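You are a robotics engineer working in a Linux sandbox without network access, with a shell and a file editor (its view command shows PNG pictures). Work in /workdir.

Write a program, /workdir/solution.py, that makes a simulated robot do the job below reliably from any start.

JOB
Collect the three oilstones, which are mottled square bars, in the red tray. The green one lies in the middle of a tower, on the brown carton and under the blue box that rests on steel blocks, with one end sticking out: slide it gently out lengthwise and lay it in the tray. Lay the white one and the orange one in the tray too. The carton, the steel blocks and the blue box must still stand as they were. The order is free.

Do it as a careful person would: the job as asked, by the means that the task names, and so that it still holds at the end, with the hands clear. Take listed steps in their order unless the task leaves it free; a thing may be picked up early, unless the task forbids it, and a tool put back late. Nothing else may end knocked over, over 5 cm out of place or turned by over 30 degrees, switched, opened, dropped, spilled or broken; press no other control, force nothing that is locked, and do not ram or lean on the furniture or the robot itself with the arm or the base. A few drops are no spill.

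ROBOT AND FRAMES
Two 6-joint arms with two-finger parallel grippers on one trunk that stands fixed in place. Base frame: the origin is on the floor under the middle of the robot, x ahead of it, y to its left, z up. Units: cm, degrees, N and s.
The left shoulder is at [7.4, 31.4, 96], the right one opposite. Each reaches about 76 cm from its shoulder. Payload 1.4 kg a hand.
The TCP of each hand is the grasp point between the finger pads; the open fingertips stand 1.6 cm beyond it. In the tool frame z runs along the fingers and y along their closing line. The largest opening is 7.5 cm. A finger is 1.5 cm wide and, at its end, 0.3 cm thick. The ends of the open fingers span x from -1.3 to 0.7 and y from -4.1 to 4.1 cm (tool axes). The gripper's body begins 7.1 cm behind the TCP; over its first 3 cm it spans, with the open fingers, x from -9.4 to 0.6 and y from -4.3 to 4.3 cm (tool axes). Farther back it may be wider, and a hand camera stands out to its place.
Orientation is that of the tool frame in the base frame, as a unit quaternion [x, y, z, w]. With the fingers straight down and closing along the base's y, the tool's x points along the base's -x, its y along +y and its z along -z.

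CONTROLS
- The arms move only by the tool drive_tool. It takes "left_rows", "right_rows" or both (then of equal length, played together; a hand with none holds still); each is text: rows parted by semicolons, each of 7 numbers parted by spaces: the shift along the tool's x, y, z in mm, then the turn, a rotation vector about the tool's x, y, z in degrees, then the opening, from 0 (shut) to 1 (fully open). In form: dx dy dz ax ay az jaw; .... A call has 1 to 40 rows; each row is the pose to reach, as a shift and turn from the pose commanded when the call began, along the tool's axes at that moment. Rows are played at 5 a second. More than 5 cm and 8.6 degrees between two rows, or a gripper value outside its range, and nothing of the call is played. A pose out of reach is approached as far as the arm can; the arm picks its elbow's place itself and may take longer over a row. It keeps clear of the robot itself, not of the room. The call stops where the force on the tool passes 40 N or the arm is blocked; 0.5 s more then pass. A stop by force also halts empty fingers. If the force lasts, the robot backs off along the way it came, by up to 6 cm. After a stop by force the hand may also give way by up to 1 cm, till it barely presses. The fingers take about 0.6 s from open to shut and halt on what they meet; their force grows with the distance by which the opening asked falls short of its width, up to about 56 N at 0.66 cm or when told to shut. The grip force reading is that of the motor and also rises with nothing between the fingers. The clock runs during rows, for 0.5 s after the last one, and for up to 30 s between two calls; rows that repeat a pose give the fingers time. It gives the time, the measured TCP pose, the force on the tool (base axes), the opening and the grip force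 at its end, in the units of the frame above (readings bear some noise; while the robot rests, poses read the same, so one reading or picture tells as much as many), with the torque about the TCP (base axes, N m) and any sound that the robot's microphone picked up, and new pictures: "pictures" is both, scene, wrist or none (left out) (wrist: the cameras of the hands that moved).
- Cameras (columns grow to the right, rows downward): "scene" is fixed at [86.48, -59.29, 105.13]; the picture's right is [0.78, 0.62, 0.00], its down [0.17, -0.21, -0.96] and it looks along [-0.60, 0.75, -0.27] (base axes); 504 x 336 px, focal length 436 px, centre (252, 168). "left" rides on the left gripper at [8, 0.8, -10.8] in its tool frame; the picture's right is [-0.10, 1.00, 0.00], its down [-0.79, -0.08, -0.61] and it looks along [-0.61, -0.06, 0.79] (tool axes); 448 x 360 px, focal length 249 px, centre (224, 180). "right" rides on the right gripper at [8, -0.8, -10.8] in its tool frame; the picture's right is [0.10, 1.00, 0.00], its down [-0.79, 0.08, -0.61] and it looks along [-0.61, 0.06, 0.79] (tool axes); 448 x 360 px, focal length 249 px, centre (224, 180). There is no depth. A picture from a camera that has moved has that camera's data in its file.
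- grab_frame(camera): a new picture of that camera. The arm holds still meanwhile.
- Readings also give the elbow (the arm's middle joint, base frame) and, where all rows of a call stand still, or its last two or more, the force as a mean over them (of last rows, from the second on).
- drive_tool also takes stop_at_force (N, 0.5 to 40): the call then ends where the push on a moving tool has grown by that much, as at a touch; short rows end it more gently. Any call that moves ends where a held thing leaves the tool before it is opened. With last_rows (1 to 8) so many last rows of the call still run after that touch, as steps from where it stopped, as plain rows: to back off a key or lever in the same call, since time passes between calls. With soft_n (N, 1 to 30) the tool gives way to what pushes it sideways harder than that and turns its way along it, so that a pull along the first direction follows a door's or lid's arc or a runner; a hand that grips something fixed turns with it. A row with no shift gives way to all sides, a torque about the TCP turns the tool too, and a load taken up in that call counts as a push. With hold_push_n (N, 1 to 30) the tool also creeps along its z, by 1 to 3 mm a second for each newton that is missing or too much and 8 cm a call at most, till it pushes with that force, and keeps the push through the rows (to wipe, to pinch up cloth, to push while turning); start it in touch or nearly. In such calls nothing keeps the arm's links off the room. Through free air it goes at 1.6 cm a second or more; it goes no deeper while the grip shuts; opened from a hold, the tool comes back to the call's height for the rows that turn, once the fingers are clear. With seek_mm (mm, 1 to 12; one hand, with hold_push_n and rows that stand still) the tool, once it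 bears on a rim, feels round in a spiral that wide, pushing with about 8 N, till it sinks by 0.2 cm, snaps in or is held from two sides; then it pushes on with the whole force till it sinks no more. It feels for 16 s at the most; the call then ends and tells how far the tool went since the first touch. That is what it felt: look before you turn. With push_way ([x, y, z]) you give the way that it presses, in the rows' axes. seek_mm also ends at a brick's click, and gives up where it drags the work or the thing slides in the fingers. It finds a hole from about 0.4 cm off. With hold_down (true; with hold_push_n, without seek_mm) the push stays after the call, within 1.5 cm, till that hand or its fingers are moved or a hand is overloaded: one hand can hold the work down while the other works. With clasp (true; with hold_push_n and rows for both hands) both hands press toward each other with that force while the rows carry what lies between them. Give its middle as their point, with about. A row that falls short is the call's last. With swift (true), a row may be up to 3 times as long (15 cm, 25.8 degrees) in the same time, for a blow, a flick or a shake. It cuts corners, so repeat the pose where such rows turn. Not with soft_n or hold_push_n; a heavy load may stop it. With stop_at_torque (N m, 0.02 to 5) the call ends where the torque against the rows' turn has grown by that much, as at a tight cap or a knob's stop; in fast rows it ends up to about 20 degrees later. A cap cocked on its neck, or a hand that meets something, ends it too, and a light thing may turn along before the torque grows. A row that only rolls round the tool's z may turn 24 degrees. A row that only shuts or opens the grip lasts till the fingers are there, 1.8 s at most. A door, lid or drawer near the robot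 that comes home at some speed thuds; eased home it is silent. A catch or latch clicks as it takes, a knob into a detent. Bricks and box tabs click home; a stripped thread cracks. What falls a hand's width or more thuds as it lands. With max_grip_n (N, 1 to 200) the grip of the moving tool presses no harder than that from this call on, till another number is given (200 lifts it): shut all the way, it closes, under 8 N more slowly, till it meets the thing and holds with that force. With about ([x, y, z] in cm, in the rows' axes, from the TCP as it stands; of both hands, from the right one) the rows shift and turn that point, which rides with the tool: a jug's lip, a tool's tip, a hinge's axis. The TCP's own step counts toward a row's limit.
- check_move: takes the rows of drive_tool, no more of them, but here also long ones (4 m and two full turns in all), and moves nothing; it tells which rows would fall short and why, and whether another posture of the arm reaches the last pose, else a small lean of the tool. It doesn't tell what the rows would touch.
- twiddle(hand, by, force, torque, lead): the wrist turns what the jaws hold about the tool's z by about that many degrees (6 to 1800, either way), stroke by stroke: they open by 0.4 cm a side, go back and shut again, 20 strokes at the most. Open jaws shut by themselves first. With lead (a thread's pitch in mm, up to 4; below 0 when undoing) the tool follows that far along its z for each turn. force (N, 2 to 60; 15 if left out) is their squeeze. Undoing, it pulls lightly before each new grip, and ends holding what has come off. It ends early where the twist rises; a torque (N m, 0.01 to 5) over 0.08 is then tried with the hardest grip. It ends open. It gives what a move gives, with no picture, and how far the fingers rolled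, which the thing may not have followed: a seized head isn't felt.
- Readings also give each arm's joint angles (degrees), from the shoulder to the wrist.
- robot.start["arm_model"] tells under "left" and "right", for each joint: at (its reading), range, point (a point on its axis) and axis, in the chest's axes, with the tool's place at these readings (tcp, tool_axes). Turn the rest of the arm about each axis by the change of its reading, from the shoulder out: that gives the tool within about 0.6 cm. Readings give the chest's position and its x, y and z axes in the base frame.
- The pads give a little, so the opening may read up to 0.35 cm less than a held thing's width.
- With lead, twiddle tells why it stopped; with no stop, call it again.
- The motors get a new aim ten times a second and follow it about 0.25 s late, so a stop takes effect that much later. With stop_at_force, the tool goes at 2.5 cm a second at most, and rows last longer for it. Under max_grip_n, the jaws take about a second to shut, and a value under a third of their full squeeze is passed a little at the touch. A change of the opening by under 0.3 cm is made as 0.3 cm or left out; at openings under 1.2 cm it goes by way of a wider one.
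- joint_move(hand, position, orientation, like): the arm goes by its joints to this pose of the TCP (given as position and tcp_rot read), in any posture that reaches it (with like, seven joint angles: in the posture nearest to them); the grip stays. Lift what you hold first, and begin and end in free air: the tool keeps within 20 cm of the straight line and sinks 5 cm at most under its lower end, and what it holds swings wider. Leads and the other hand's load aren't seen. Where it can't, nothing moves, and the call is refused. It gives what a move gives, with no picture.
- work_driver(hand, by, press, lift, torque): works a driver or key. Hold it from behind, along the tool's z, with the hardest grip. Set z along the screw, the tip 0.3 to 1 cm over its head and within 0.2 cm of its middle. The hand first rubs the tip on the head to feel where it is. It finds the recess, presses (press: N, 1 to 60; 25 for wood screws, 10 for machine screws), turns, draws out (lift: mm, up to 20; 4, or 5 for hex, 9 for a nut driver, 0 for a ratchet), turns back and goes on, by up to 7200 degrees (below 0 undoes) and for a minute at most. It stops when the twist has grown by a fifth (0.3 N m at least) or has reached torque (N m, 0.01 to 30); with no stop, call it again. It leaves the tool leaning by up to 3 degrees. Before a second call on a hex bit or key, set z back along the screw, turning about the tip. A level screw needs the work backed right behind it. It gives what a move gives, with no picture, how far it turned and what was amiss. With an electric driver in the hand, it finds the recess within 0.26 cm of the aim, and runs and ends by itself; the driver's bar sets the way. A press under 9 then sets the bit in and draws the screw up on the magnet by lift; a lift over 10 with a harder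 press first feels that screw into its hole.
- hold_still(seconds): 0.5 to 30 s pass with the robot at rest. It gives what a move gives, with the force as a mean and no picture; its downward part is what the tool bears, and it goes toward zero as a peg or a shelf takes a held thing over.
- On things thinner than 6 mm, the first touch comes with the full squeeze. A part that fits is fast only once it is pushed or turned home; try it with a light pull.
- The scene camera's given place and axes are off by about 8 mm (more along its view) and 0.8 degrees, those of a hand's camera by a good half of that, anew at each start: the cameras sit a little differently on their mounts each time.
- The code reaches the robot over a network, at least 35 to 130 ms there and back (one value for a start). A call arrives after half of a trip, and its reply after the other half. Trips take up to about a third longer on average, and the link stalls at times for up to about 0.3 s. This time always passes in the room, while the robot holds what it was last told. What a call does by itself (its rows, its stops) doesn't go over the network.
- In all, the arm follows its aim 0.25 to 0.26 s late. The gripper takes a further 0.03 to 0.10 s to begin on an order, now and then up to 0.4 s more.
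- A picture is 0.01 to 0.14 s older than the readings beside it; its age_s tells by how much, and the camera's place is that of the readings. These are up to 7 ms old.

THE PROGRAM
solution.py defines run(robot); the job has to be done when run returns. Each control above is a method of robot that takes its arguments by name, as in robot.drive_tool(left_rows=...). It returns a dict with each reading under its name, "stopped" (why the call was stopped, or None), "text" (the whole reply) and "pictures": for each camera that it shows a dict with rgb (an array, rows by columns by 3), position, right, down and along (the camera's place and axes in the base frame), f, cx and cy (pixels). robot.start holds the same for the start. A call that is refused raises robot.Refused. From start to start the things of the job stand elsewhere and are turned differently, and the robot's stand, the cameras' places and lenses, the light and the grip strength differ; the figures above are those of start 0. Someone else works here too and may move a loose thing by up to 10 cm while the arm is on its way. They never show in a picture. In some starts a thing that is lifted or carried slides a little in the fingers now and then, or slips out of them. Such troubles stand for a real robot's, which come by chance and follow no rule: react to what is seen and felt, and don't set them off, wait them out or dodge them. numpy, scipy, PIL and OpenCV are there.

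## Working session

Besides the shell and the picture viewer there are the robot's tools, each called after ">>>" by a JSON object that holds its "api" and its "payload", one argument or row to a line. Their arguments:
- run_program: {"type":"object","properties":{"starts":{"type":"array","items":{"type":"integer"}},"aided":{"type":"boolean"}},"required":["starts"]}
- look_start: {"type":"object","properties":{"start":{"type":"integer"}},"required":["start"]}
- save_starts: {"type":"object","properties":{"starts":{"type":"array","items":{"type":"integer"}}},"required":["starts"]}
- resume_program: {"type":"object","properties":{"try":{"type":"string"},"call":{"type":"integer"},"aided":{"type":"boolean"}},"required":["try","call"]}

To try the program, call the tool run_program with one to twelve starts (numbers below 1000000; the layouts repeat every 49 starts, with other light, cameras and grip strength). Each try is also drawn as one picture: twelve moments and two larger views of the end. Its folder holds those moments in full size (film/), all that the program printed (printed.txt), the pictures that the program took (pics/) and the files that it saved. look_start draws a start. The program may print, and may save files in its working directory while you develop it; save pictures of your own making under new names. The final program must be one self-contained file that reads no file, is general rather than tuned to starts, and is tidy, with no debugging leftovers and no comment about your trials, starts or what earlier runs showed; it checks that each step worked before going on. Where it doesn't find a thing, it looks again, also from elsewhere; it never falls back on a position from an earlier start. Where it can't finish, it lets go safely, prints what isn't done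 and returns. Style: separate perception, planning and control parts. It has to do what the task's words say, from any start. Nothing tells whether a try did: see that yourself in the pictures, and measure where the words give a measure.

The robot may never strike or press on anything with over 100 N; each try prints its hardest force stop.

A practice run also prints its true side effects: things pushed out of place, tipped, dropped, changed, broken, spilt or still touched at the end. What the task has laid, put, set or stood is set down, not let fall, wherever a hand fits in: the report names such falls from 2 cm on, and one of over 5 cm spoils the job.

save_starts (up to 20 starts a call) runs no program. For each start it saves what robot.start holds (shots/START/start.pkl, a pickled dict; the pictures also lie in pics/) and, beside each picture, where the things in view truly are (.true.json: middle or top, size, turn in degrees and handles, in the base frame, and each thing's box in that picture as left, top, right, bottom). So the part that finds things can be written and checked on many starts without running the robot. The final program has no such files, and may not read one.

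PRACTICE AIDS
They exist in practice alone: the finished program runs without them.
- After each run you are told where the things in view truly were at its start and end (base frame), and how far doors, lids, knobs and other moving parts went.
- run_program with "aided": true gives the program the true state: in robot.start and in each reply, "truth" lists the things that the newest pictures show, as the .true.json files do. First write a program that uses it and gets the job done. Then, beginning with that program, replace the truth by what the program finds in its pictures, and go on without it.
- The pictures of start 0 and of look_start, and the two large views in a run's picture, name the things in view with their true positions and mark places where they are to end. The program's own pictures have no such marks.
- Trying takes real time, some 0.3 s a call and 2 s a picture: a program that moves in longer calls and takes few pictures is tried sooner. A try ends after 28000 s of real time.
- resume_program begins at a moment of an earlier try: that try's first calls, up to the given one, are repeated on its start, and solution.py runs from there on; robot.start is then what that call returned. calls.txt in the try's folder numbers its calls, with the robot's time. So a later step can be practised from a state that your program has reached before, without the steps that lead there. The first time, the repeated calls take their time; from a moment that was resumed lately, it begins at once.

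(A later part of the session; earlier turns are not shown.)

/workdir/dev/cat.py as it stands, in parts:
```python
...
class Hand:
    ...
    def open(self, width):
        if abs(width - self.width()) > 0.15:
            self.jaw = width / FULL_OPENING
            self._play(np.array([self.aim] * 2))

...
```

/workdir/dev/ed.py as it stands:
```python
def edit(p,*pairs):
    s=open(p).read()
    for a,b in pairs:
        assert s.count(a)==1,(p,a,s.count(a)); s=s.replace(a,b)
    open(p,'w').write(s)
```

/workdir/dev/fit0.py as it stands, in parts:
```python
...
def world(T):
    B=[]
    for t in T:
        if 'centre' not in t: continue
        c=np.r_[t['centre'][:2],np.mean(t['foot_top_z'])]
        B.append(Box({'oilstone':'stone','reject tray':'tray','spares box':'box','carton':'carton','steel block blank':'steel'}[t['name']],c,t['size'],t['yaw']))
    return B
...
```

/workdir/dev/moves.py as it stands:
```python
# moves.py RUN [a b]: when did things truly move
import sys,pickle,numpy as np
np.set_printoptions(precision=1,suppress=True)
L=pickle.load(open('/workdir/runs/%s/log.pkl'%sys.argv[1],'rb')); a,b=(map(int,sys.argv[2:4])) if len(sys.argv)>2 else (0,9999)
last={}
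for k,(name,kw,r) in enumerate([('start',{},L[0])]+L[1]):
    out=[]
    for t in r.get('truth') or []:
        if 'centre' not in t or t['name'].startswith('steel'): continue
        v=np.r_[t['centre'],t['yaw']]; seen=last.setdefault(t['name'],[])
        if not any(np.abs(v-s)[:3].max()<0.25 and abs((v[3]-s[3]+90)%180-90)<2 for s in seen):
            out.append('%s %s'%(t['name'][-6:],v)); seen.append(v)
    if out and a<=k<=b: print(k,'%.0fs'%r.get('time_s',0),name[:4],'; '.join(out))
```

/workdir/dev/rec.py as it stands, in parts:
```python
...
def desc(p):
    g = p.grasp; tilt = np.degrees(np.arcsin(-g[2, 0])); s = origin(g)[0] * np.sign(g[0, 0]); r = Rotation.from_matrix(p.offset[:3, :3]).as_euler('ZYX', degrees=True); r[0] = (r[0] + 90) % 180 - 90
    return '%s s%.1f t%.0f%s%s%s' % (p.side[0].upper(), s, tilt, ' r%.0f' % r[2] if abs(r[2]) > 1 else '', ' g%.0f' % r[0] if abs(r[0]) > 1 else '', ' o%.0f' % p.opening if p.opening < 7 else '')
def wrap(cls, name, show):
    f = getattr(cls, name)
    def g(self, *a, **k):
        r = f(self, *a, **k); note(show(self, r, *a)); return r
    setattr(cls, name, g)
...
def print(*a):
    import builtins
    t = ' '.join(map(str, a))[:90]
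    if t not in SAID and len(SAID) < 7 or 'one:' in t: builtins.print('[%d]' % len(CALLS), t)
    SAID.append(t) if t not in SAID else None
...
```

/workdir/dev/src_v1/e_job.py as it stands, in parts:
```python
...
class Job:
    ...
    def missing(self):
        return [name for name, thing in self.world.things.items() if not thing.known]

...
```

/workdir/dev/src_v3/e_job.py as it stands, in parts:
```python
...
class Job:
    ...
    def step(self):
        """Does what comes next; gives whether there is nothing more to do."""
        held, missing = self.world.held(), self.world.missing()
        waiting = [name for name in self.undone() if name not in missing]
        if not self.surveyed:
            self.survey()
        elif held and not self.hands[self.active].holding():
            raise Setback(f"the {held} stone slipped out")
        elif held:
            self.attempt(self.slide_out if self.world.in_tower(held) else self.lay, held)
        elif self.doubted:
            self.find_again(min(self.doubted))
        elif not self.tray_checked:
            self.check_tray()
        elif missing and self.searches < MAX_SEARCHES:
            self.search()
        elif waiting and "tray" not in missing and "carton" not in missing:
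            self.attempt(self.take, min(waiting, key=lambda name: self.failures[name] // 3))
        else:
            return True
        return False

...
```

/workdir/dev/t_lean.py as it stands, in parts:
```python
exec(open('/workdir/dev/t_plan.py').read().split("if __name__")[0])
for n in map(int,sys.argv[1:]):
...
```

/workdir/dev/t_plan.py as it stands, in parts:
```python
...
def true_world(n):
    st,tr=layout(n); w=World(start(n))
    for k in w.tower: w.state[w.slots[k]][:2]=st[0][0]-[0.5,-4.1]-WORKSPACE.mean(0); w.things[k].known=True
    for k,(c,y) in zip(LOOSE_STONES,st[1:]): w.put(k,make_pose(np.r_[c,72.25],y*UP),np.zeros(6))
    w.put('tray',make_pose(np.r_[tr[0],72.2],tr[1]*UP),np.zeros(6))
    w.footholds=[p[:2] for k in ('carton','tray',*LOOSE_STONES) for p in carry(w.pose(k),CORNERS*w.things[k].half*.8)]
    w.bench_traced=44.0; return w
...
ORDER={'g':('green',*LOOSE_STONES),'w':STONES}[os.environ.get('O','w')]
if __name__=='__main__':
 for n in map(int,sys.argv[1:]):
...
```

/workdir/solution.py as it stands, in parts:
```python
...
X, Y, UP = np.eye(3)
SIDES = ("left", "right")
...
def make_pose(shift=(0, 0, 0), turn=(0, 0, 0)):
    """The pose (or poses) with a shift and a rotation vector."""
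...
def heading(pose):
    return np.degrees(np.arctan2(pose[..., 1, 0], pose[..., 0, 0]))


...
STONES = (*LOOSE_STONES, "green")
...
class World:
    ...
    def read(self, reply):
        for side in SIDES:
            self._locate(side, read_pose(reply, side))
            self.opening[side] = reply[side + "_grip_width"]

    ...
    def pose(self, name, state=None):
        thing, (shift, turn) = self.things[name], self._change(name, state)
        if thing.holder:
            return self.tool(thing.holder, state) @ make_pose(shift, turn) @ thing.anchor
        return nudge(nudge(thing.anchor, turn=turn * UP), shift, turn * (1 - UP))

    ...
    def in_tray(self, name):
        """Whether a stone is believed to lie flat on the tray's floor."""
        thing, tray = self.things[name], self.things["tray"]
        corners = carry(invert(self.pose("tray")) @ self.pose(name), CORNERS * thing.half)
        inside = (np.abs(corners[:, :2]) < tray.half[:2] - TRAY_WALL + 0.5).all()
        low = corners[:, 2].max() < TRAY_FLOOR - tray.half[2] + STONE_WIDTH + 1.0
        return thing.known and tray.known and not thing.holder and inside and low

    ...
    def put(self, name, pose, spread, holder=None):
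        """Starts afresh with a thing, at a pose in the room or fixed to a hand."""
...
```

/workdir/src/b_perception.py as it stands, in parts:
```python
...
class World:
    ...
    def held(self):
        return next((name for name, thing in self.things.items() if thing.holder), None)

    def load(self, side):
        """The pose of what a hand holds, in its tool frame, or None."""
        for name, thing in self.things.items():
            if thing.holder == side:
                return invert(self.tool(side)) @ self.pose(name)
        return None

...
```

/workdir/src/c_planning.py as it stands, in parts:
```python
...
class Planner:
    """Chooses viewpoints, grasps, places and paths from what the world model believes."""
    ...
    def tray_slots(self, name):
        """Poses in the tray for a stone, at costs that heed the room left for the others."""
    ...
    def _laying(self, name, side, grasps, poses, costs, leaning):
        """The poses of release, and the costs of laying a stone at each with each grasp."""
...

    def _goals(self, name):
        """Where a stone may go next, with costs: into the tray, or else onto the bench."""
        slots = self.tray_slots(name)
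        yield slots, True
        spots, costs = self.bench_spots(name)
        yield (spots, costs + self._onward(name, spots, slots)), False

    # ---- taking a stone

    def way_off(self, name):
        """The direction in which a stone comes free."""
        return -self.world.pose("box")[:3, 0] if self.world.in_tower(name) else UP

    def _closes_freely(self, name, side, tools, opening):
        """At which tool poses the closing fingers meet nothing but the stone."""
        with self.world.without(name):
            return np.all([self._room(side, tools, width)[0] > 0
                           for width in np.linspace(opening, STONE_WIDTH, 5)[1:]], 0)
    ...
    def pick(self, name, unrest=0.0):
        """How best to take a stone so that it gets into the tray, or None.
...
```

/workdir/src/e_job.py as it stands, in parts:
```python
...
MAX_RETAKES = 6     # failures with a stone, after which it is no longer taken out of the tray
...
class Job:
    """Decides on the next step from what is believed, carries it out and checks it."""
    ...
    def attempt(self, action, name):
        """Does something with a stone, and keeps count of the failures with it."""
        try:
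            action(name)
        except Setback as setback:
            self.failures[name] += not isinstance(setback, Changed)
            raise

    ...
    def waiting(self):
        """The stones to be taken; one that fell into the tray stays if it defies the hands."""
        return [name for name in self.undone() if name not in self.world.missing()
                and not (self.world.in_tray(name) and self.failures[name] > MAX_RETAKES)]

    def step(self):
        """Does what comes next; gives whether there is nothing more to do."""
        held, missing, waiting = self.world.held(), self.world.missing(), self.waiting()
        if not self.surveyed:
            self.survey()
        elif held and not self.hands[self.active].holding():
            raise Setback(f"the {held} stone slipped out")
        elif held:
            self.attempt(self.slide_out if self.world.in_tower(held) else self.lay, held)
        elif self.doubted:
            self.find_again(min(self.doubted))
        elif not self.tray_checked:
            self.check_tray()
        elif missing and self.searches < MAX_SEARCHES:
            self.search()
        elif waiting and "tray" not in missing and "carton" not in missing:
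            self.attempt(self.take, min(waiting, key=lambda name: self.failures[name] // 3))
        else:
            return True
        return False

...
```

>>> {"api": "run_program", "payload": {
  "starts": [34,47,1,2,3,8,9,11],
  "aided": true
}}

```text
start 34: the program ran to its end; ended at 324 s after 165 calls; force stops 0; side effects: oilstone was dropped, not set down; oilstone was let fall 6 cm into its place; picture: runs/019_start34/film.png
truly, at the start (base frame, cm): oilstone middle [61.7, 20.9, 82.2], turned -90.0 degrees; reject tray top [68.2, -13.9, 71.5], turned -8.0 degrees; oilstone middle [56.6, 9.2, 72.2], turned -124.0 degrees; oilstone middle [60.9, -36.5, 72.2], turned -155.0 degrees; spares box middle [56.7, 27.0, 88.0], turned -90.0 degrees; steel block blank middle [56.7, 27.0, 84.0], turned -90.0 degrees; steel block blank middle [56.7, 27.0, 82.0], turned -90.0 degrees
truly, at the end (base frame, cm): oilstone middle [66.7, -9.7, 72.7], turned 172.0 degrees; reject tray top [68.2, -13.9, 71.5], turned -8.0 degrees; oilstone middle [67.9, -14.1, 72.7], turned 173.0 degrees; oilstone middle [65.2, -17.7, 72.7], turned 177.0 degrees; spares box middle [56.7, 27.0, 88.0], turned -90.0 degrees; steel block blank middle [56.7, 27.0, 84.0], turned -90.0 degrees; steel block blank middle [56.7, 27.0, 82.0], turned -90.0 degrees
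[18] the first loose stone is not where it was
[65] injected drop carry
[80] the second loose stone offers no grasp
[108] injected drop slide
[165] Not done: these stones are yet to be laid: second loose

start 47: the program ran to its end; ended at 369 s after 200 calls; force stops 0; side effects: none; picture: runs/019_start47/film.png
truly, at the start (base frame, cm): oilstone middle [60.7, 25.9, 82.2], turned -90.0 degrees; reject tray top [49.0, -11.0, 71.5], turned -178.0 degrees; oilstone middle [55.6, 3.8, 72.2], turned -4.0 degrees; oilstone middle [65.4, -20.5, 72.2], turned -75.0 degrees; spares box middle [55.7, 32.0, 88.0], turned -90.0 degrees; reject tray middle [49.0, -11.0, 72.2], turned -178.0 degrees; steel block blank middle [55.7, 32.0, 84.0], turned -90.0 degrees; steel block blank middle [55.7, 32.0, 82.0], turned -90.0 degrees; steel block blank middle [64.7, 32.0, 84.0], turned -90.0 degrees; carton middle [60.2, 30.0, 76.0], turned -85.0 degrees; steel block blank middle [64.7, 32.0, 82.0], turned -90.0 degrees
truly, at the end (base frame, cm): oilstone middle [47.4, -15.3, 72.7], turned 2.0 degrees; reject tray top [49.0, -11.0, 71.5], turned -177.0 degrees; oilstone middle [49.2, -11.0, 72.7], turned 3.0 degrees; oilstone middle [47.8, -7.3, 72.7], turned 2.0 degrees; spares box middle [55.7, 32.0, 88.0], turned -90.0 degrees; steel block blank middle [55.7, 32.0, 84.0], turned -90.0 degrees; steel block blank middle [55.7, 32.0, 82.0], turned -90.0 degrees; steel block blank middle [64.7, 32.0, 84.0], turned -90.0 degrees; carton middle [60.2, 30.0, 76.0], turned -85.0 degrees; steel block blank middle [64.7, 32.0, 82.0], turned -90.0 degrees
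[74] injected drop carry
[95] the right hand was stopped: stopped in row 6 (right hand): the held thing left the tool; t
[153] injected drop slide
[171] the green stone is not where it was
[200] Done: the three stones lie in the tray.

start 1: the program ran to its end; ended at 423 s after 213 calls; force stops 0; side effects: oilstone was dropped, not set down; oilstone was let fall 7 cm into its place; picture: runs/019_start1/film.png
truly, at the start (base frame, cm): oilstone middle [55.9, 20.9, 82.2], turned -90.0 degrees; reject tray top [56.7, -13.3, 71.5], turned -129.0 degrees; oilstone middle [40.2, 9.9, 72.2], turned -60.0 degrees; oilstone middle [38.9, -38.7, 72.2], turned -74.0 degrees; spares box middle [50.9, 27.0, 88.0], turned -90.0 degrees; steel block blank middle [50.9, 27.0, 84.0], turned -90.0 degrees; steel block blank middle [50.9, 27.0, 82.0], turned -90.0 degrees; steel block blank middle [59.9, 27.0, 84.0], turned -90.0 degrees; steel block blank middle [59.9, 27.0, 82.0], turned -90.0 degrees; reject tray middle [56.7, -13.3, 72.2], turned -129.0 degrees; carton middle [55.4, 25.0, 76.0], turned -85.0 degrees
truly, at the end (base frame, cm): oilstone middle [58.6, -17.5, 72.7], turned 51.0 degrees; reject tray top [56.7, -13.3, 71.5], turned -129.0 degrees; oilstone middle [57.3, -13.0, 72.7], turned -129.0 degrees; oilstone middle [49.8, -12.0, 72.7], turned 51.0 degrees; spares box middle [50.9, 27.0, 88.0], turned -90.0 degrees; steel block blank middle [50.9, 27.0, 84.0], turned -90.0 degrees; steel block blank middle [50.9, 27.0, 82.0], turned -90.0 degrees; steel block blank middle [59.9, 27.0, 84.0], turned -90.0 degrees; carton middle [55.4, 25.0, 76.0], turned -85.0 degrees; steel block blank middle [59.9, 27.0, 82.0], turned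 -90.0 degrees
[67] the right hand was stopped: stopped in row 1 (right hand): the held thing left the tool; t
[95] injected drop carry
[108] the second loose stone offers no grasp
[138] injected drop slide
[171] the right hand was stopped: stopped in row 6 (right hand): the held thing left the tool; t
[213] Not done: these stones are yet to be laid: second loose

start 2: the program ran to its end; ended at 255 s after 129 calls; force stops 0; side effects: oilstone was let fall 4 cm into its place; picture: runs/019_start2/film.png
truly, at the start (base frame, cm): oilstone middle [49.1, 25.9, 82.2], turned -90.0 degrees; reject tray top [46.9, -9.0, 71.5], turned -19.0 degrees; oilstone middle [46.8, 10.7, 72.2], turned 132.0 degrees; oilstone middle [49.6, -24.5, 72.2], turned 170.0 degrees; spares box middle [44.1, 32.0, 88.0], turned -90.0 degrees; steel block blank middle [44.1, 32.0, 84.0], turned -90.0 degrees; reject tray middle [46.9, -9.0, 72.2], turned -19.0 degrees; steel block blank middle [44.1, 32.0, 82.0], turned -90.0 degrees; steel block blank middle [53.1, 32.0, 84.0], turned -90.0 degrees; steel block blank middle [53.1, 32.0, 82.0], turned -90.0 degrees; carton middle [48.6, 30.0, 76.0], turned -85.0 degrees
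truly, at the end (base frame, cm): oilstone middle [43.8, -12.0, 72.7], turned -18.0 degrees; reject tray top [46.9, -9.0, 71.5], turned -19.0 degrees; oilstone middle [47.1, -9.1, 72.7], turned 160.0 degrees; oilstone middle [47.6, -4.0, 72.7], turned 161.0 degrees; spares box middle [44.1, 32.0, 88.0], turned -90.0 degrees; steel block blank middle [44.1, 32.0, 84.0], turned -90.0 degrees; steel block blank middle [44.1, 32.0, 82.0], turned -90.0 degrees; steel block blank middle [53.1, 32.0, 84.0], turned -90.0 degrees; steel block blank middle [53.1, 32.0, 82.0], turned -90.0 degrees; carton middle [48.6, 30.0, 76.0], turned -85.0 degrees
[69] injected drop carry
[80] the second loose stone offers no grasp
[112] injected drop slide
[129] Not done: these stones are yet to be laid: second loose

start 3: the program ran to its end; ended at 417 s after 206 calls; force stops 0; side effects: none; picture: runs/019_start3/film.png
truly, at the start (base frame, cm): oilstone middle [47.5, 24.9, 82.2], turned -90.0 degrees; reject tray top [44.2, -7.0, 71.5], turned -162.0 degrees; oilstone middle [44.1, 9.2, 72.2], turned 157.0 degrees; oilstone middle [51.6, -23.6, 72.2], turned -37.0 degrees; spares box middle [42.5, 31.0, 88.0], turned -90.0 degrees; reject tray middle [44.2, -7.0, 72.2], turned -162.0 degrees; steel block blank middle [42.5, 31.0, 84.0], turned -90.0 degrees; steel block blank middle [42.5, 31.0, 82.0], turned -90.0 degrees; steel block blank middle [51.5, 31.0, 84.0], turned -90.0 degrees; steel block blank middle [51.5, 31.0, 82.0], turned -90.0 degrees; carton middle [47.0, 29.0, 76.0], turned -85.0 degrees
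truly, at the end (base frame, cm): oilstone middle [41.3, -4.0, 72.7], turned -162.0 degrees; reject tray top [44.2, -7.0, 71.5], turned -162.0 degrees; oilstone middle [43.1, -7.2, 72.7], turned 16.0 degrees; oilstone middle [47.5, -10.2, 72.7], turned 18.0 degrees; spares box middle [42.4, 30.8, 88.0], turned -90.0 degrees; steel block blank middle [42.4, 30.8, 84.0], turned -90.0 degrees; steel block blank middle [42.4, 30.8, 82.0], turned -90.0 degrees; steel block blank middle [51.4, 30.8, 84.0], turned -90.0 degrees; steel block blank middle [51.4, 30.8, 82.0], turned -90.0 degrees; carton middle [47.0, 28.9, 76.0], turned -85.0 degrees
[37] the left hand was stopped: stopped in row 6 (left hand): the held thing left the tool; the
[91] the right hand was stopped: stopped in row 8 (right hand): the held thing left the tool; t
[102] the second loose stone offers no grasp
[130] injected drop slide
[206] Done: the three stones lie in the tray.

start 8: the program ran to its end; ended at 371 s after 204 calls; force stops 0; side effects: oilstone was let fall 5 cm into its place; picture: runs/019_start8/film.png
truly, at the start (base frame, cm): oilstone middle [67.6, 20.9, 82.2], turned -90.0 degrees; reject tray top [66.5, -13.4, 71.5], turned -81.0 degrees; oilstone middle [46.9, -0.5, 72.2], turned -39.0 degrees; oilstone middle [66.6, -31.8, 72.2], turned 139.0 degrees; spares box middle [62.6, 27.0, 88.0], turned -90.0 degrees; reject tray middle [66.5, -13.4, 72.2], turned -81.0 degrees; steel block blank middle [62.6, 27.0, 84.0], turned -90.0 degrees; steel block blank middle [62.6, 27.0, 82.0], turned -90.0 degrees
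truly, at the end (base frame, cm): oilstone middle [67.4, -14.3, 72.7], turned -171.0 degrees; oilstone middle [67.9, -19.3, 72.7], turned 10.0 degrees; oilstone middle [65.7, -8.6, 72.7], turned -170.0 degrees; spares box middle [62.6, 27.0, 88.0], turned -90.0 degrees
[18] the first loose stone is not where it was
[64] injected drop carry
[125] injected drop slide
[163] the right hand was stopped: stopped in row 6 (right hand): the held thing left the tool; t
[204] Done: the three stones lie in the tray.

start 9: the program ran to its end; ended at 312 s after 181 calls; force stops 0; side effects: none; picture: runs/019_start9/film.png
truly, at the start (base frame, cm): oilstone middle [61.7, 20.9, 82.2], turned -90.0 degrees; reject tray top [67.5, -13.0, 71.5], turned 34.0 degrees; oilstone middle [49.3, 13.1, 72.2], turned -86.0 degrees; oilstone middle [50.1, -34.8, 72.2], turned -122.0 degrees; spares box middle [56.7, 27.0, 88.0], turned -90.0 degrees; steel block blank middle [56.7, 27.0, 82.0], turned -90.0 degrees; steel block blank middle [65.7, 27.0, 84.0], turned -90.0 degrees; carton middle [61.2, 25.0, 76.0], turned -85.0 degrees; steel block blank middle [65.7, 27.0, 82.0], turned -90.0 degrees
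truly, at the end (base frame, cm): oilstone middle [68.1, -17.6, 72.7], turned -146.0 degrees; reject tray top [67.5, -13.0, 71.5], turned 34.0 degrees; oilstone middle [67.9, -13.1, 72.7], turned -146.0 degrees; oilstone middle [64.7, -10.5, 72.7], turned -146.0 degrees; spares box middle [56.7, 27.0, 88.0], turned -90.0 degrees; steel block blank middle [56.7, 27.0, 82.0], turned -90.0 degrees
[68] injected drop carry
[134] injected drop slide
[181] Done: the three stones lie in the tray.

start 11: the program ran to its end; ended at 939 s after 488 calls; force stops 0; side effects: none; picture: runs/019_start11/film.png
truly, at the start (base frame, cm): oilstone middle [42.4, 30.9, 82.2], turned -90.0 degrees; reject tray top [46.7, 5.9, 71.5], turned 53.0 degrees; oilstone middle [37.2, 21.4, 72.2], turned -178.0 degrees; oilstone middle [41.4, -28.4, 72.2], turned -138.0 degrees; spares box middle [37.4, 37.0, 88.0], turned -90.0 degrees; steel block blank middle [37.4, 37.0, 84.0], turned -90.0 degrees; steel block blank middle [37.4, 37.0, 82.0], turned -90.0 degrees; steel block blank middle [46.4, 37.0, 84.0], turned -90.0 degrees; steel block blank middle [46.4, 37.0, 82.0], turned -90.0 degrees; carton middle [41.9, 35.0, 76.0], turned -85.0 degrees; reject tray middle [46.7, 5.9, 72.2], turned 53.0 degrees
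truly, at the end (base frame, cm): oilstone middle [36.0, 16.4, 72.2], turned 48.0 degrees; reject tray top [47.1, 5.6, 71.5], turned 52.0 degrees; oilstone middle [44.9, 8.2, 72.7], turned 82.0 degrees; oilstone middle [49.2, 2.1, 72.7], turned -128.0 degrees; spares box middle [37.4, 37.1, 88.0], turned -90.0 degrees; steel block blank middle [37.4, 37.1, 84.0], turned -90.0 degrees; steel block blank middle [37.4, 37.0, 82.0], turned -90.0 degrees; steel block blank middle [46.4, 37.1, 84.0], turned -90.0 degrees; steel block blank middle [46.4, 37.0, 82.0], turned -90.0 degrees; carton middle [41.9, 35.0, 76.0], turned -85.0 degrees
[63] injected drop carry
[87] the right hand was stopped: stopped in row 6 (right hand): the held thing left the tool; t
[145] injected drop slide
[166] the green stone is not where it was
[305] the left hand was stopped: stopped in row 5 (left hand): the held thing left the tool; the
[378] the left hand was stopped: stopped in row 6 (left hand): the held thing left the tool; the
[488] Not done: these stones are yet to be laid: green
```

```bash
cd /workdir; python3 dev/moves.py 019_start8 60 100 | cut -c1-150 | head -14;  dev/n 019_start8 60 204 150 | grep -v "settle\|LOOK"; echo ----; dev/n 019_start11 60 488 130 | grep -v "settle\|LOOK\|SHUT" | head -48
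```

```text
61 125s driv lstone [  65.9   -8.4   78.3 -171. ]
62 127s driv lstone [  65.9   -8.4   72.7 -170. ]
87 174s driv lstone [  65.9   -8.4   77.9 -170. ]
90 0s grab lstone [  65.8   -8.7   78.1 -171. ]
91 179s driv lstone [  65.9   -8.6   73.2 -170. ]
60: PLACES second loose (True, ([ -5. , 0. , 0.55, -0. , 0. , -90. ])) cost 0.0
61: DROP carry
64: SETBACK injected drop carry
74: PICK second loose R s3.0 t44 o6 cost 0.0
86: SHUT 2.47
88: PLACES second loose (True, ([ -5. , 0. , 0.55, 0. , 0. , -90. ])) cost 0.0
98: PICK green L s-5.4 t-7 r-90 cost 0.0
116: SHUT 2.47
122: DROP slide
125: SETBACK injected drop slide
133: PLACES green (False, ([46.63, 2.07, 72.09, 0. , 0. , 35.46])) cost 0.0
147: PICK green R s2.0 t39 cost 0.0
162: SHUT 2.47
163: SETBACK the right hand was stopped: stopped in row 6 (right hand): the held thing left the tool; the commanded pose is now the measured one
172: PICK green R s4.0 t33 cost 0.0
186: SHUT 2.47
188: PLACES green (True, ([ 1. , 0. , 0.55, -0. , 0. , -90. ])) cost 0.0
----
60: DROP carry
63: SETBACK injected drop carry
72: PICK second loose R s4.0 t12 cost 0.0
86: PLACES second loose (True, ([ -2. , 4. , 0.55, 0. , 0. , 180. ])) cost 0.0
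87: SETBACK the right hand was stopped: stopped in row 6 (right hand): the held thing left the tool; the commanded pose is now the
96: PICK second loose R s4.0 t24 cost 0.0
111: PLACES second loose (True, ([ -2. , -4. , 0.55, 0. , -0. , 180. ])) cost 0.0
125: PICK green L s-4.0 t-0 cost 0.0
142: DROP slide
145: SETBACK injected drop slide
154: PLACES green (False, ([36.44, 16.98, 72.32, 0. , 0. , 53.5 ])) cost 0.0
164: PICK green L s0.0 t-14 cost 0.0
166: SETBACK the green stone is not where it was
166: PICK green L s0.0 t-14 cost 0.0
179: PLACES green (False, ([35.48, 15. , 72.33, 0. , 0. , 67.1 ])) cost 0.0
191: PICK green L s0.0 t-0 cost 0.0
207: PLACES green (False, ([35.78, 16.12, 72.33, 0. , 0. , 60.36])) cost 0.0
218: PICK green L s0.0 t-14 cost 0.0
232: PLACES green (False, ([33.59, 16.77, 72.32, 0. , 0. , 73.73])) cost 0.0
242: PICK green L s0.0 t-0 cost 0.0
254: PLACES green (False, ([34.67, 15.88, 73.23, 0. , 0. , 88.14])) cost 0.0
264: PICK green L s0.0 t-0 cost 0.0
279: PLACES green (False, ([ 35.25, 17.83, 72.33, -0. , -0. , -165.8 ])) cost 0.0
290: PICK green L s0.0 t-0 cost 0.0
305: SETBACK the left hand was stopped: stopped in row 5 (left hand): the held thing left the tool; the commanded pose is now the 
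314: PICK green L s0.0 t-0 cost 0.0
326: PLACES green (False, ([ 35.09, 19.71, 72.36, 0. , 0. , 167.32])) cost 0.0
337: PICK green L s0.0 t-14 cost 0.0
349: PLACES green (False, ([34.62, 15.91, 72.36, 0. , 0. , 55.39])) cost 0.0
360: PICK green L s0.0 t-0 cost 0.0
378: SETBACK the left hand was stopped: stopped in row 6 (left hand): the held thing left the tool; the commanded pose is now the 
387: PICK green L s2.0 t-14 cost 0.0
401: PLACES green (False, ([ 35.06, 14.94, 72.37, -0. , -0. , -140.25])) cost 0.0
414: PICK green L s0.0 t12 cost 0.0
427: PLACES green (False, ([ 37.53, 16.07, 72.37, -0. , -0. , -124.99])) cost 0.0
437: PICK green L s2.0 t-0 cost 0.0
449: PLACES green (False, ([ 36.13, 16.49, 72.37, -0. , -0. , -144.78])) cost 0.0
459: PICK green L s0.0 t12 cost 0.0
477: PLACES green (False, ([ 35.64, 16.41, 72.38, -0. , -0. , -130.88])) cost 0.0
```

```bash
cd /workdir && cat > dev/slips.py <<'EOF'
# real slip-outs: time since the grip closed, and how far the hand had gone
import pickle,glob,sys,numpy as np
n_grasp=0; rows=[]
for f in sorted(glob.glob('/workdir/runs/0*/log.pkl')):
    if f.split('/')[-2]<'010': continue
    L=pickle.load(open(f,'rb')); CALLS=L[1]; held={}
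    for i,(n,k,r) in enumerate(CALLS):
        if n!='drive_tool': continue
        for s in ('left','right'):
            rw=k.get(s+'_rows')
            if not rw: continue
            jaw=float(rw.split()[-1]); w=r[s+'_grip_width']
            if r['stopped'] and 'left the tool' in r['stopped'] and s in held:
                t0,p0,i0=held.pop(s); d=np.subtract(r[s+'_position'],p0)
                rows.append('%s c%d +%dc %.0fs xy%.0f z%.1f'%(f.split('/')[-2].replace('_start','_'),i+1,i-i0,r['time_s']-t0,np.hypot(*d[:2]),d[2]))
            elif jaw==0 and w>2 and s not in held: held[s]=(r['time_s'],r[s+'_position'],i); n_grasp+=1
            elif jaw>0: held.pop(s,None)
print(n_grasp,'grasps',len(rows),'slips'); print(' | '.join(rows))
EOF
python3 dev/slips.py | fold -w 220
```

```text
361 grasps 39 slips
011_1 c173 +1c 2s xy0 z3.7 | 011_11 c45 +1c 2s xy0 z4.0 | 011_20 c150 +16c 24s xy42 z9.2 | 011_8 c272 +1c 2s xy0 z4.4 | 011_9 c36 +1c 2s xy0 z3.8 | 011_9 c205 +1c 2s xy0 z3.9 | 012_22 c130 +1c 2s xy1 z6.6 | 012_4 c72 +1c
 2s xy0 z5.5 | 012_6 c31 +3c 5s xy15 z6.6 | 013_45 c30 +1c 2s xy1 z5.5 | 013_45 c48 +1c 2s xy1 z6.4 | 015_15 c56 +1c 2s xy1 z4.7 | 015_15 c150 +1c 2s xy1 z5.1 | 015_21 c123 +3c 5s xy13 z6.5 | 015_7 c122 +3c 6s xy12 z8.5 
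| 016_36 c92 +6c 7s xy6 z1.7 | 016_37 c32 +3c 6s xy13 z6.7 | 017_36 c59 +1c 2s xy0 z5.7 | 017_36 c154 +1c 2s xy1 z5.7 | 017_36 c205 +1c 2s xy0 z5.8 | 017_36 c232 +1c 2s xy0 z4.8 | 017_47 c31 +1c 2s xy1 z6.1 | 018_34 c245
 +1c 2s xy1 z6.3 | 018_36 c85 +1c 2s xy0 z5.5 | 018_37 c33 +1c 2s xy1 z6.2 | 018_37 c58 +3c 6s xy14 z7.1 | 018_37 c84 +1c 2s xy1 z5.1 | 018_47 c35 +3c 5s xy7 z6.2 | 018_47 c55 +1c 2s xy1 z6.0 | 018_47 c144 +1c 2s xy1 z6.
0 | 019_1 c67 +3c 4s xy0 z5.4 | 019_1 c171 +1c 2s xy0 z5.6 | 019_11 c87 +3c 6s xy13 z5.9 | 019_11 c305 +1c 2s xy0 z4.0 | 019_11 c378 +1c 2s xy0 z5.8 | 019_3 c37 +1c 2s xy0 z5.0 | 019_3 c91 +3c 4s xy17 z6.1 | 019_47 c95 +
1c 2s xy1 z6.0 | 019_8 c163 +1c 2s xy1 z6.3
```

```bash
cd /workdir; for a in "011_start20 150" "012_start6 31" "015_start21 123" "015_start7 122" "016_start37 32" "018_start37 58" "018_start47 35" "019_start1 67" "019_start11 87" "019_start3 91"; do set -- $a; echo "== $1: $(python3 dev/moves.py $1 $(($2-1)) $(($2+14)) | cut -c1-110 | tail -2 | tr '\n' ' ')"; python3 - $1 <<'EOF'
import pickle,sys
s=pickle.load(open('/workdir/runs/%s/log.pkl'%sys.argv[1],'rb'))[0]
print('   tray',[(t.get('centre') or t.get('top'),t['yaw']) for t in s['truth'] if 'tray' in t['name']][:1])
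EOF
done; ls runs/012_start6; echo; python3 dev/moves.py 019_start11 30 125 | cut -c1-150
```

```text
== 011_start20: 150 342s driv lstone [ 68.2 -10.9  72.2  47. ]; lstone [  55.1   -3.    72.7 -179. ] 
   tray [([55.5, -2.1, 71.5], -177.0)]
== 012_start6: 31 82s driv lstone [  49.2   12.1   72.2 -174. ] 
   tray [([51.9, -0.3, 71.5], -4.0)]
== 015_start21: 123 241s driv lstone [ 43.8  16.7  72.2 -60. ] 
   tray [([54.2, 0.8, 71.5], 69.0)]
== 015_start7: 122 254s driv lstone [55.4  0.6 72.2 90. ] 
   tray [([68.1, -4.9, 71.5], -16.0)]
== 016_start37: 32 93s driv lstone [52.9 12.  72.2 -6. ] 
   tray [([50.5, -6.5, 71.5], 46.0)]
== 018_start37: 58 138s driv lstone [ 52.5   8.5  72.2 -25. ] 
   tray [([50.5, -6.5, 71.5], 46.0)]
== 018_start47: 35 74s driv lstone [53.9  2.5 72.2 -8. ] 
   tray [([49.0, -11.0, 71.5], -178.0)]
== 019_start1: 66 0s grab lstone [ 38.7 -38.8  72.6 -74. ] 67 132s driv lstone [ 38.5 -38.8  72.2 -73. ] 
   tray [([56.7, -13.3, 71.5], -129.0)]
== 019_start11: 87 196s driv lstone [46.4  6.1 72.7 49. ]; lstone [  46.     0.7   73.8 -148. ] 
   tray [([46.7, 5.9, 71.5], 53.0)]
== 019_start3: 91 203s driv lstone [43.1 -7.2 72.7 16. ]; lstone [47.3 -9.1 72.7 23. ] 
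   tray [([44.2, -7.0, 71.5], -162.0)]
calls.txt
film
film.png
log.pkl
notes.txt
pics
printed.txt
solution.py

30 97s driv lstone [ 37.4  21.1  77.8 165. ]
32 104s driv lstone [47.   6.2 78.4 52. ]
34 105s driv lstone [46.9  5.8 78.4 52. ]
35 108s driv lstone [46.9  5.7 73.1 52. ]
37 110s driv lstone [46.8  5.8 72.7 52. ]
58 141s driv lstone [  41.2  -28.2   77.6 -138. ]
60 146s driv lstone [  46.3   -7.2   78.4 -131. ]
61 147s driv lstone [  45.6   -7.7   74.2 -136. ]
85 192s driv lstone [  45.4   -7.7   79.2 -136. ]
87 196s driv lstone [46.4  6.1 72.7 49. ]; lstone [  46.     0.7   73.8 -148. ]
106 235s driv lstone [44.9  8.2 72.7 82. ]; lstone [  47.1    0.1   73.7 -159. ]; t tray [47.1  5.6 72.2 52. ]
108 237s driv lstone [  46.8    0.8   73.7 -154. ]
109 238s driv lstone [  46.6    1.2   73.7 -148. ]
110 240s driv lstone [  46.5    1.1   78.7 -147. ]
112 243s driv lstone [  48.9    2.6   78.4 -126. ]
116 248s driv lstone [  49.     1.9   77.7 -127. ]
118 251s driv lstone [  49.2    2.1   72.8 -127. ]
```

```bash
cd /workdir && python3 - <<'EOF'
exec(open('dev/ed.py').read())
edit('src/c_planning.py',
('''    # ---- taking a stone

''','''    def in_the_way(self, name):
        """The stones in the tray, the most askew first, if they leave no place for this one."""
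        slots, tray = self.tray_slots(name), heading(self.world.pose("tray"))
        for leaning, side in itertools.product((False, True), SIDES):
            if np.isfinite(self._laying(name, side, self.grasps, *slots, leaning)[1]).any():
                return []
        askew = {other: abs((heading(self.world.pose(other)) - tray + 45) % 90 - 45)
                 for other in STONES if other != name and self.world.in_tray(other)}
        return sorted(askew, key=askew.get, reverse=True)

    # ---- taking a stone

'''))
edit('src/e_job.py',
('''    def step(self):
''','''    def next_stone(self):
        """A waiting stone, or one in the tray that has to make room for it."""
        name = min(self.waiting(), key=lambda stone: self.failures[stone] // 3)
        movable = [other for other in self.planner.in_the_way(name)
                   if self.failures[other] <= MAX_RETAKES]
        if movable:
            name = min(movable, key=lambda stone: self.failures[stone] // 3)
            self.failures[name] += 2
        return name

    def step(self):
'''),
('''        held, missing, waiting = self.world.held(), self.world.missing(), self.waiting()
''','''        held, missing = self.world.held(), self.world.missing()
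'''),
('''        elif waiting and "tray" not in missing and "carton" not in missing:
            self.attempt(self.take, min(waiting, key=lambda name: self.failures[name] // 3))
''','''        elif self.waiting() and "tray" not in missing and "carton" not in missing:
            self.attempt(self.take, self.next_stone())
'''))
open('dev/skew.py','w').write('''

# ---- dev fault injection: lays the first two stones so that they leave no room, to practise making room
_crowd = Planner._crowding; _let = Job.let_go; LAID = []
def crowding(s, name, poses, costs, others):
    c = _crowd(s, name, poses, costs, others)
    return c if len(LAID) >= 2 else -np.minimum(c, 8) * (others == 1) + 8 + (others == 2) * 3 * np.abs((heading(poses) - heading(s.world.pose('tray')) + 45) % 90 - 45 - 15) / 15
def let_go(s, name):
    _let(s, name)
    if s.world.in_tray(name): LAID.append(name)
Planner._crowding = crowding; Job.let_go = let_go
wrap(Planner, 'in_the_way', lambda s, r, n: 'WAY %s %s' % (n, r))
''')
EOF
cat > /tmp/t_way.py <<'EOF'
exec(open('/workdir/dev/t_plan.py').read().split("if __name__")[0])
# end state of 019_11, and the normal plans of all layouts
w=true_world(11); P=Planner(w)
w.put('tray',make_pose([47.1,5.6,72.2],52*UP),np.zeros(6)); w.put(STONES[0],make_pose([44.9,8.2,72.75],82*UP),np.zeros(6)); w.put(STONES[1],make_pose([49.2,2.1,72.75],52*UP),np.zeros(6))
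t0=time.time(); r=P.in_the_way('green'); print(r,'%.1fs'%(time.time()-t0)); print([(n,P.pick(n) and desc(P.pick(n))) for n in r])
bad=[]
for n in range(49):
    w=true_world(n); P=Planner(w)
    for name in STONES:
        if P.in_the_way(name): bad.append((n,name))
        poses,c=P.tray_slots(name); rate=np.min([P._laying(name,s,P.grasps,poses,c,False)[1].min(1).reshape(-1,2).min(1) for s in SIDES],0)
        w.put(name,poses[rate.argmin()],np.zeros(6))
print('false alarms',bad)
EOF
OMP_NUM_THREADS=1 OPENBLAS_NUM_THREADS=1 python3 /tmp/t_way.py; cat src/*.py dev/rec.py dev/skew.py > solution.py && python3 -c "import solution" && echo built
```

```text
['first loose', 'second loose'] 0.0s
[('first loose', 'L s-2.0 t-0 o6'), ('second loose', 'L s0.0 t12 o4')]
false alarms []
built
```

>>> {"api": "run_program", "payload": {
  "starts": [19,20,25,9],
  "aided": true
}}

```text
start 19: the program ran to its end; ended at 1006 s after 549 calls; force stops 0; side effects: oilstone on the floor; picture: runs/020_start19/film.png
truly, at the start (base frame, cm): oilstone middle [58.1, 25.9, 82.2], turned -90.0 degrees; reject tray top [58.6, 0.8, 71.5], turned 96.0 degrees; oilstone middle [40.0, -0.8, 72.2], turned 176.0 degrees; oilstone middle [49.7, -24.6, 72.2], turned -52.0 degrees; spares box middle [53.1, 32.0, 88.0], turned -90.0 degrees; steel block blank middle [53.1, 32.0, 84.0], turned -90.0 degrees; steel block blank middle [53.1, 32.0, 82.0], turned -90.0 degrees; steel block blank middle [62.1, 32.0, 84.0], turned -90.0 degrees; steel block blank middle [62.1, 32.0, 82.0], turned -90.0 degrees; carton middle [57.6, 30.0, 76.0], turned -85.0 degrees
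truly, at the end (base frame, cm): reject tray top [58.6, 0.8, 71.5], turned 96.0 degrees; oilstone middle [56.4, 1.6, 72.7], turned 111.0 degrees; oilstone middle [60.3, 3.0, 72.7], turned -69.0 degrees; spares box middle [53.1, 32.0, 88.0], turned -90.0 degrees; steel block blank middle [53.1, 32.0, 84.0], turned -90.0 degrees; steel block blank middle [53.1, 32.0, 82.0], turned -90.0 degrees; steel block blank middle [62.1, 32.0, 84.0], turned -90.0 degrees; carton middle [57.6, 30.0, 76.0], turned -85.0 degrees; steel block blank middle [62.1, 32.0, 82.0], turned -90.0 degrees
[268] the right hand was stopped: stopped in row 1 (right hand): the held thing left the tool; t
[484] the green stone was missed
[501] the green stone is not to be seen
[538] the right hand fell short
[549] Not done: these stones are yet to be laid: green

start 20: the program ran to its end; ended at 455 s after 246 calls; force stops 0; side effects: none; picture: runs/020_start20/film.png
truly, at the start (base frame, cm): oilstone middle [54.1, 25.9, 82.2], turned -90.0 degrees; reject tray top [55.5, -2.1, 71.5], turned -177.0 degrees; oilstone middle [35.0, 14.9, 72.2], turned 87.0 degrees; oilstone middle [57.2, -15.2, 72.2], turned -6.0 degrees; spares box middle [49.1, 32.0, 88.0], turned -90.0 degrees; reject tray middle [55.5, -2.1, 72.2], turned -177.0 degrees; steel block blank middle [49.1, 32.0, 84.0], turned -90.0 degrees; steel block blank middle [49.1, 32.0, 82.0], turned -90.0 degrees; steel block blank middle [58.1, 32.0, 84.0], turned -90.0 degrees; steel block blank middle [58.1, 32.0, 82.0], turned -90.0 degrees; carton middle [53.6, 30.0, 76.0], turned -85.0 degrees
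truly, at the end (base frame, cm): oilstone middle [54.7, -2.3, 72.7], turned 18.0 degrees; reject tray top [55.5, -2.1, 71.5], turned -177.0 degrees; oilstone middle [57.9, -5.1, 72.7], turned 18.0 degrees; oilstone middle [53.2, 1.6, 72.7], turned 18.0 degrees; spares box middle [49.1, 32.0, 88.0], turned -90.0 degrees; steel block blank middle [49.1, 32.0, 84.0], turned -90.0 degrees; steel block blank middle [49.1, 32.0, 82.0], turned -90.0 degrees; steel block blank middle [58.1, 32.0, 84.0], turned -90.0 degrees; carton middle [53.6, 30.0, 76.0], turned -85.0 degrees; steel block blank middle [58.1, 32.0, 82.0], turned -90.0 degrees
[61] the right hand was stopped: stopped in row 6 (right hand): the held thing left the tool; t
[246] Done: the three stones lie in the tray.

start 25: the program ran to its end; ended at 237 s after 113 calls; force stops 0; side effects: none; picture: runs/020_start25/film.png
truly, at the start (base frame, cm): oilstone middle [52.5, 16.5, 82.2], turned -90.0 degrees; reject tray top [44.8, -14.2, 71.5], turned 12.0 degrees; oilstone middle [50.2, 0.5, 72.2], turned 170.0 degrees; oilstone middle [49.9, -30.5, 72.2], turned 156.0 degrees; spares box middle [47.5, 22.6, 88.0], turned -90.0 degrees; reject tray middle [44.8, -14.2, 72.2], turned 12.0 degrees; steel block blank middle [47.5, 22.6, 84.0], turned -90.0 degrees; steel block blank middle [47.5, 22.6, 82.0], turned -90.0 degrees; steel block blank middle [56.5, 22.6, 84.0], turned -90.0 degrees; steel block blank middle [56.5, 22.6, 82.0], turned -90.0 degrees; carton middle [52.0, 20.6, 76.0], turned -85.0 degrees
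truly, at the end (base frame, cm): oilstone middle [42.2, -10.8, 72.7], turned -153.0 degrees; reject tray top [44.8, -14.2, 71.5], turned 12.0 degrees; oilstone middle [44.6, -13.5, 72.7], turned -152.0 degrees; oilstone middle [47.3, -17.7, 72.7], turned -168.0 degrees; spares box middle [47.5, 22.7, 88.0], turned -90.0 degrees; steel block blank middle [47.5, 22.7, 84.0], turned -90.0 degrees; steel block blank middle [47.5, 22.7, 82.0], turned -90.0 degrees; steel block blank middle [56.5, 22.7, 84.0], turned -90.0 degrees; steel block blank middle [56.5, 22.7, 82.0], turned -90.0 degrees; carton middle [52.0, 20.6, 76.0], turned -85.0 degrees
[18] the first loose stone is not where it was
[113] Done: the three stones lie in the tray.

start 9: the program ran to its end; ended at 309 s after 172 calls; force stops 0; side effects: none; picture: runs/020_start9/film.png
truly, at the start (base frame, cm): oilstone middle [61.7, 20.9, 82.2], turned -90.0 degrees; reject tray top [67.5, -13.0, 71.5], turned 34.0 degrees; oilstone middle [49.3, 13.1, 72.2], turned -86.0 degrees; oilstone middle [50.1, -34.8, 72.2], turned -122.0 degrees; spares box middle [56.7, 27.0, 88.0], turned -90.0 degrees; steel block blank middle [56.7, 27.0, 82.0], turned -90.0 degrees; steel block blank middle [65.7, 27.0, 84.0], turned -90.0 degrees; carton middle [61.2, 25.0, 76.0], turned -85.0 degrees; steel block blank middle [65.7, 27.0, 82.0], turned -90.0 degrees
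truly, at the end (base frame, cm): oilstone middle [65.9, -14.0, 72.7], turned -146.0 degrees; reject tray top [67.5, -13.0, 71.5], turned 34.0 degrees; oilstone middle [64.8, -10.3, 72.7], turned -146.0 degrees; oilstone middle [68.9, -17.0, 72.7], turned -145.0 degrees; spares box middle [56.7, 27.0, 88.0], turned -90.0 degrees; steel block blank middle [56.7, 27.0, 82.0], turned -90.0 degrees
[172] Done: the three stones lie in the tray.
```

```bash
cd /workdir; dev/n 020_start19 1 549 110 | grep -v "settle\|LOOK\|SHUT" | sed 's/ cost 0.0//' | head -70; for r in 20 25 9; do echo "== $r"; grep -h "WAY.*\['" runs/020_start$r/notes.txt; done
```

```text
16: WAY first loose []
16: PICK first loose L s0.0 t33
33: PLACES first loose (True, ([ -1. , -2. , 0.55, -0. , -0. , -165. ]))
47: WAY second loose []
47: PICK second loose L s5.2 t49
60: PLACES second loose (True, ([ 1. , 3. , 0.55, 0. , 0. , -165. ]))
72: WAY green ['second loose', 'first loose']
72: PICK second loose L s2.0 t39 o4
87: PLACES second loose (True, ([ -2. , 2. , 0.55, 0. , 0. , -165. ]))
103: WAY green []
103: PICK green R s-5.4 t-10 r-90
137: PLACES green (False, ([ 35.53, -19.32, 72.78, 0. , 0. , -75.58]))
150: WAY green []
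150: PICK green R s0.0 t-14
169: PLACES green (False, ([ 36.15, -24.23, 71.85, 0. , 0. , -88.74]))
184: WAY green []
184: PICK green R s0.0 t-0
207: PLACES green (False, ([ 35.85, -23.22, 71.85, -0. , -0. , -96.65]))
220: WAY green []
220: PICK green R s0.0 t-0
235: PLACES green (False, ([ 35.86, -18.93, 71.84, -0. , -0. , -99.48]))
247: WAY green []
247: PICK green R s0.0 t-0
265: PLACES green (False, ([ 36.19, -21.75, 71.84, -0. , -0. , -117.47]))
268: SETBACK the right hand was stopped: stopped in row 1 (right hand): the held thing left the tool; the comm
277: WAY green []
277: PICK green R s0.0 t-0
290: PLACES green (False, ([ 35.75, -21.69, 71.83, -0. , -0. , -100.34]))
301: WAY green []
301: PICK green R s0.0 t-0
318: PLACES green (False, ([ 36.59, -22.04, 71.84, 0. , 0. , 126.8 ]))
329: WAY green []
329: PICK green R s0.0 t-0
341: PLACES green (False, ([ 35.08, -14.89, 71.83, 0. , 0. , -82.97]))
353: WAY green []
353: PICK green R s0.0 t-0
370: PLACES green (False, ([ 36.5 , -23.58, 71.84, -0. , -0. , -102.16]))
382: WAY green []
382: PICK green R s0.0 t-0
401: PLACES green (False, ([ 37.29, -24.67, 71.84, 0. , 0. , 134.34]))
411: WAY green []
411: PICK green R s0.0 t-0
424: PLACES green (False, ([ 36.9 , -22.56, 71.83, -0. , -0. , -97.22]))
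434: WAY green []
434: PICK green R s0.0 t-0
452: PLACES green (False, ([ 35.13, -24.42, 71.84, -0. , -0. , -97.8 ]))
469: WAY green []
469: PICK green R s0.0 t-0
484: SETBACK the green stone was missed
499: WAY green []
499: PICK green R s0.0 t-14
501: SETBACK the green stone is not to be seen
513: WAY green []
513: PICK green R s2.0 t-0
531: SETBACK the green stone was missed
538: SETBACK the right hand fell short
538: WAY green []
538: PICK green R s-2.0 t-0
540: SETBACK the right hand fell short
540: WAY green []
540: PICK green R s2.0 t12
542: SETBACK the right hand fell short
542: WAY green []
542: PICK green R s-2.0 t-14
544: SETBACK the right hand fell short
544: WAY green []
544: PICK green R s0.0 t-26
546: SETBACK the right hand fell short
546: WAY green []
546: PICK green R s0.0 t-26
== 20
98: WAY green ['second loose', 'first loose']
127: WAY green ['second loose', 'first loose']
== 25
== 9
78: WAY green ['first loose', 'second loose']
```

```bash
cd /workdir && python3 dev/moves.py 020_start19 440 549 | cut -c1-130; dev/n 020_start19 462 500 170
```

```text
453 773s driv lstone [ 34.7 -24.9  77.7  82. ]
455 777s driv lstone [ 34.8 -24.9  72.3  81. ]
456 778s driv lstone [ 35.1 -24.8  72.3  81. ]
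459 782s driv lstone [  9.1 -31.4   1.2 -94. ]
463: LOOK#114 r 3s b d0.2/0.1; t d0.2/0.1; f d0.2/0.1; s d0.2/0.1 | c 0.33/0.00/0.2/0 t 0.69/0.52/0.7/1 f 0.94/0.50/0.8/0 s 0.90/0.51/0.7/0 g 0.47/0.10/1.0/11
465: LOOK#115 r 3s b d0.2/0.3; t d0.3/0.3; f d0.3/0.3; s d0.3/0.3 | c 0.54/0.19/0.4/0 t 0.76/0.59/0.7/1 f 0.90/0.40/0.9/0 s 0.92/0.34/0.5/0 !g+ 0.43/0.18/1.0/0
467: LOOK#116 r 3s t d0.5/0.5; f d0.5/0.5; s d0.5/0.5 | t 0.81/0.60/0.4/2 f 0.82/0.00/0.2/0 s 0.82/0.00/0.4/0 g 0.57/0.20/1.0/9
469: LOOK#117 r 1s b d0.4/0.3; t d0.3/0.3; f d0.3/0.3; s d0.3/0.3 | c 0.65/0.56/1.0/1 t 0.75/0.72/1.0/1 f 0.94/0.46/1.0/0 s 0.94/0.45/0.8/0
469: WAY green []
469: PICK green R s0.0 t-0 cost 0.0
470: settle [-0.01 0.28 -0.24 0.44 0.25 0.15]
471: LOOK#118 r 1s f d0.2/0.2 | f 0.97/0.00/0.2/0 !g+ 0.34/0.37/0.9/0
473: settle [-0.12 0.04 -0.2 -0.36 0.24 0.26]
474: LOOK#119 r 1s | !g+ 0.30/0.37/0.5/0
478: settle [ 0.01 0.02 -0.04 0.05 -0.14 -0.2 ]
479: LOOK#120 r 1s | !g+ 0.43/0.00/0.3/0
480: settle [-0.05 0.1 -0.03 -0.03 -0.06 0.12]
484: SHUT 0.00
484: SETBACK the green stone was missed
486: settle [-0.08 -0.1 -0.14 -0.01 0.35 -0.07]
489: LOOK#121 r 3s b d0.4/0.4; t d0.2/0.4; f d0.2/0.4; s d0.2/0.4 | c 0.63/0.21/0.9/1 t 0.69/0.48/0.9/0 f 0.92/0.38/1.0/0 s 0.92/0.45/0.8/0 !g++ 0.53/0.15/1.0/0
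491: LOOK#122 r 3s t d0.5/0.5; f d0.5/0.5; s d0.5/0.5 | t 0.80/0.54/0.4/1 f 0.82/0.35/0.5/2 s 0.67/0.00/0.2/0 !g+ 0.43/0.28/1.0/0
493: LOOK#123 r 2s t d0.4/0.5; f d0.4/0.5 | t 0.83/0.57/0.5/2 f 0.80/0.00/0.4/0 !g+ 0.51/0.23/1.0/0
495: LOOK#124 r 2s g d0.9/0.9 | g 0.51/0.24/1.0/4
497: LOOK#125 r 3s b d1.0/0.7; t d0.9/0.7; f d0.8/0.7; s d0.9/0.7 | c 0.65/0.34/0.7/5 t 0.68/0.72/0.7/0 f 0.88/0.00/0.4/0 s 0.93/0.00/0.3/0 !g+ 0.43/0.22/1.0/0
499: LOOK#126 r 3s t d0.3/0.3; f d0.3/0.3; s d0.4/0.3 | t 0.65/0.71/0.4/1 f 0.92/0.00/0.3/0 s 0.73/0.00/0.3/0 !g+ 0.52/0.00/1.0/0
499: WAY green []
499: PICK green R s0.0 t-14 cost 0.0
500: settle [ 0.08 0.29 0.1 0.39 -0.11 -0.23]
```

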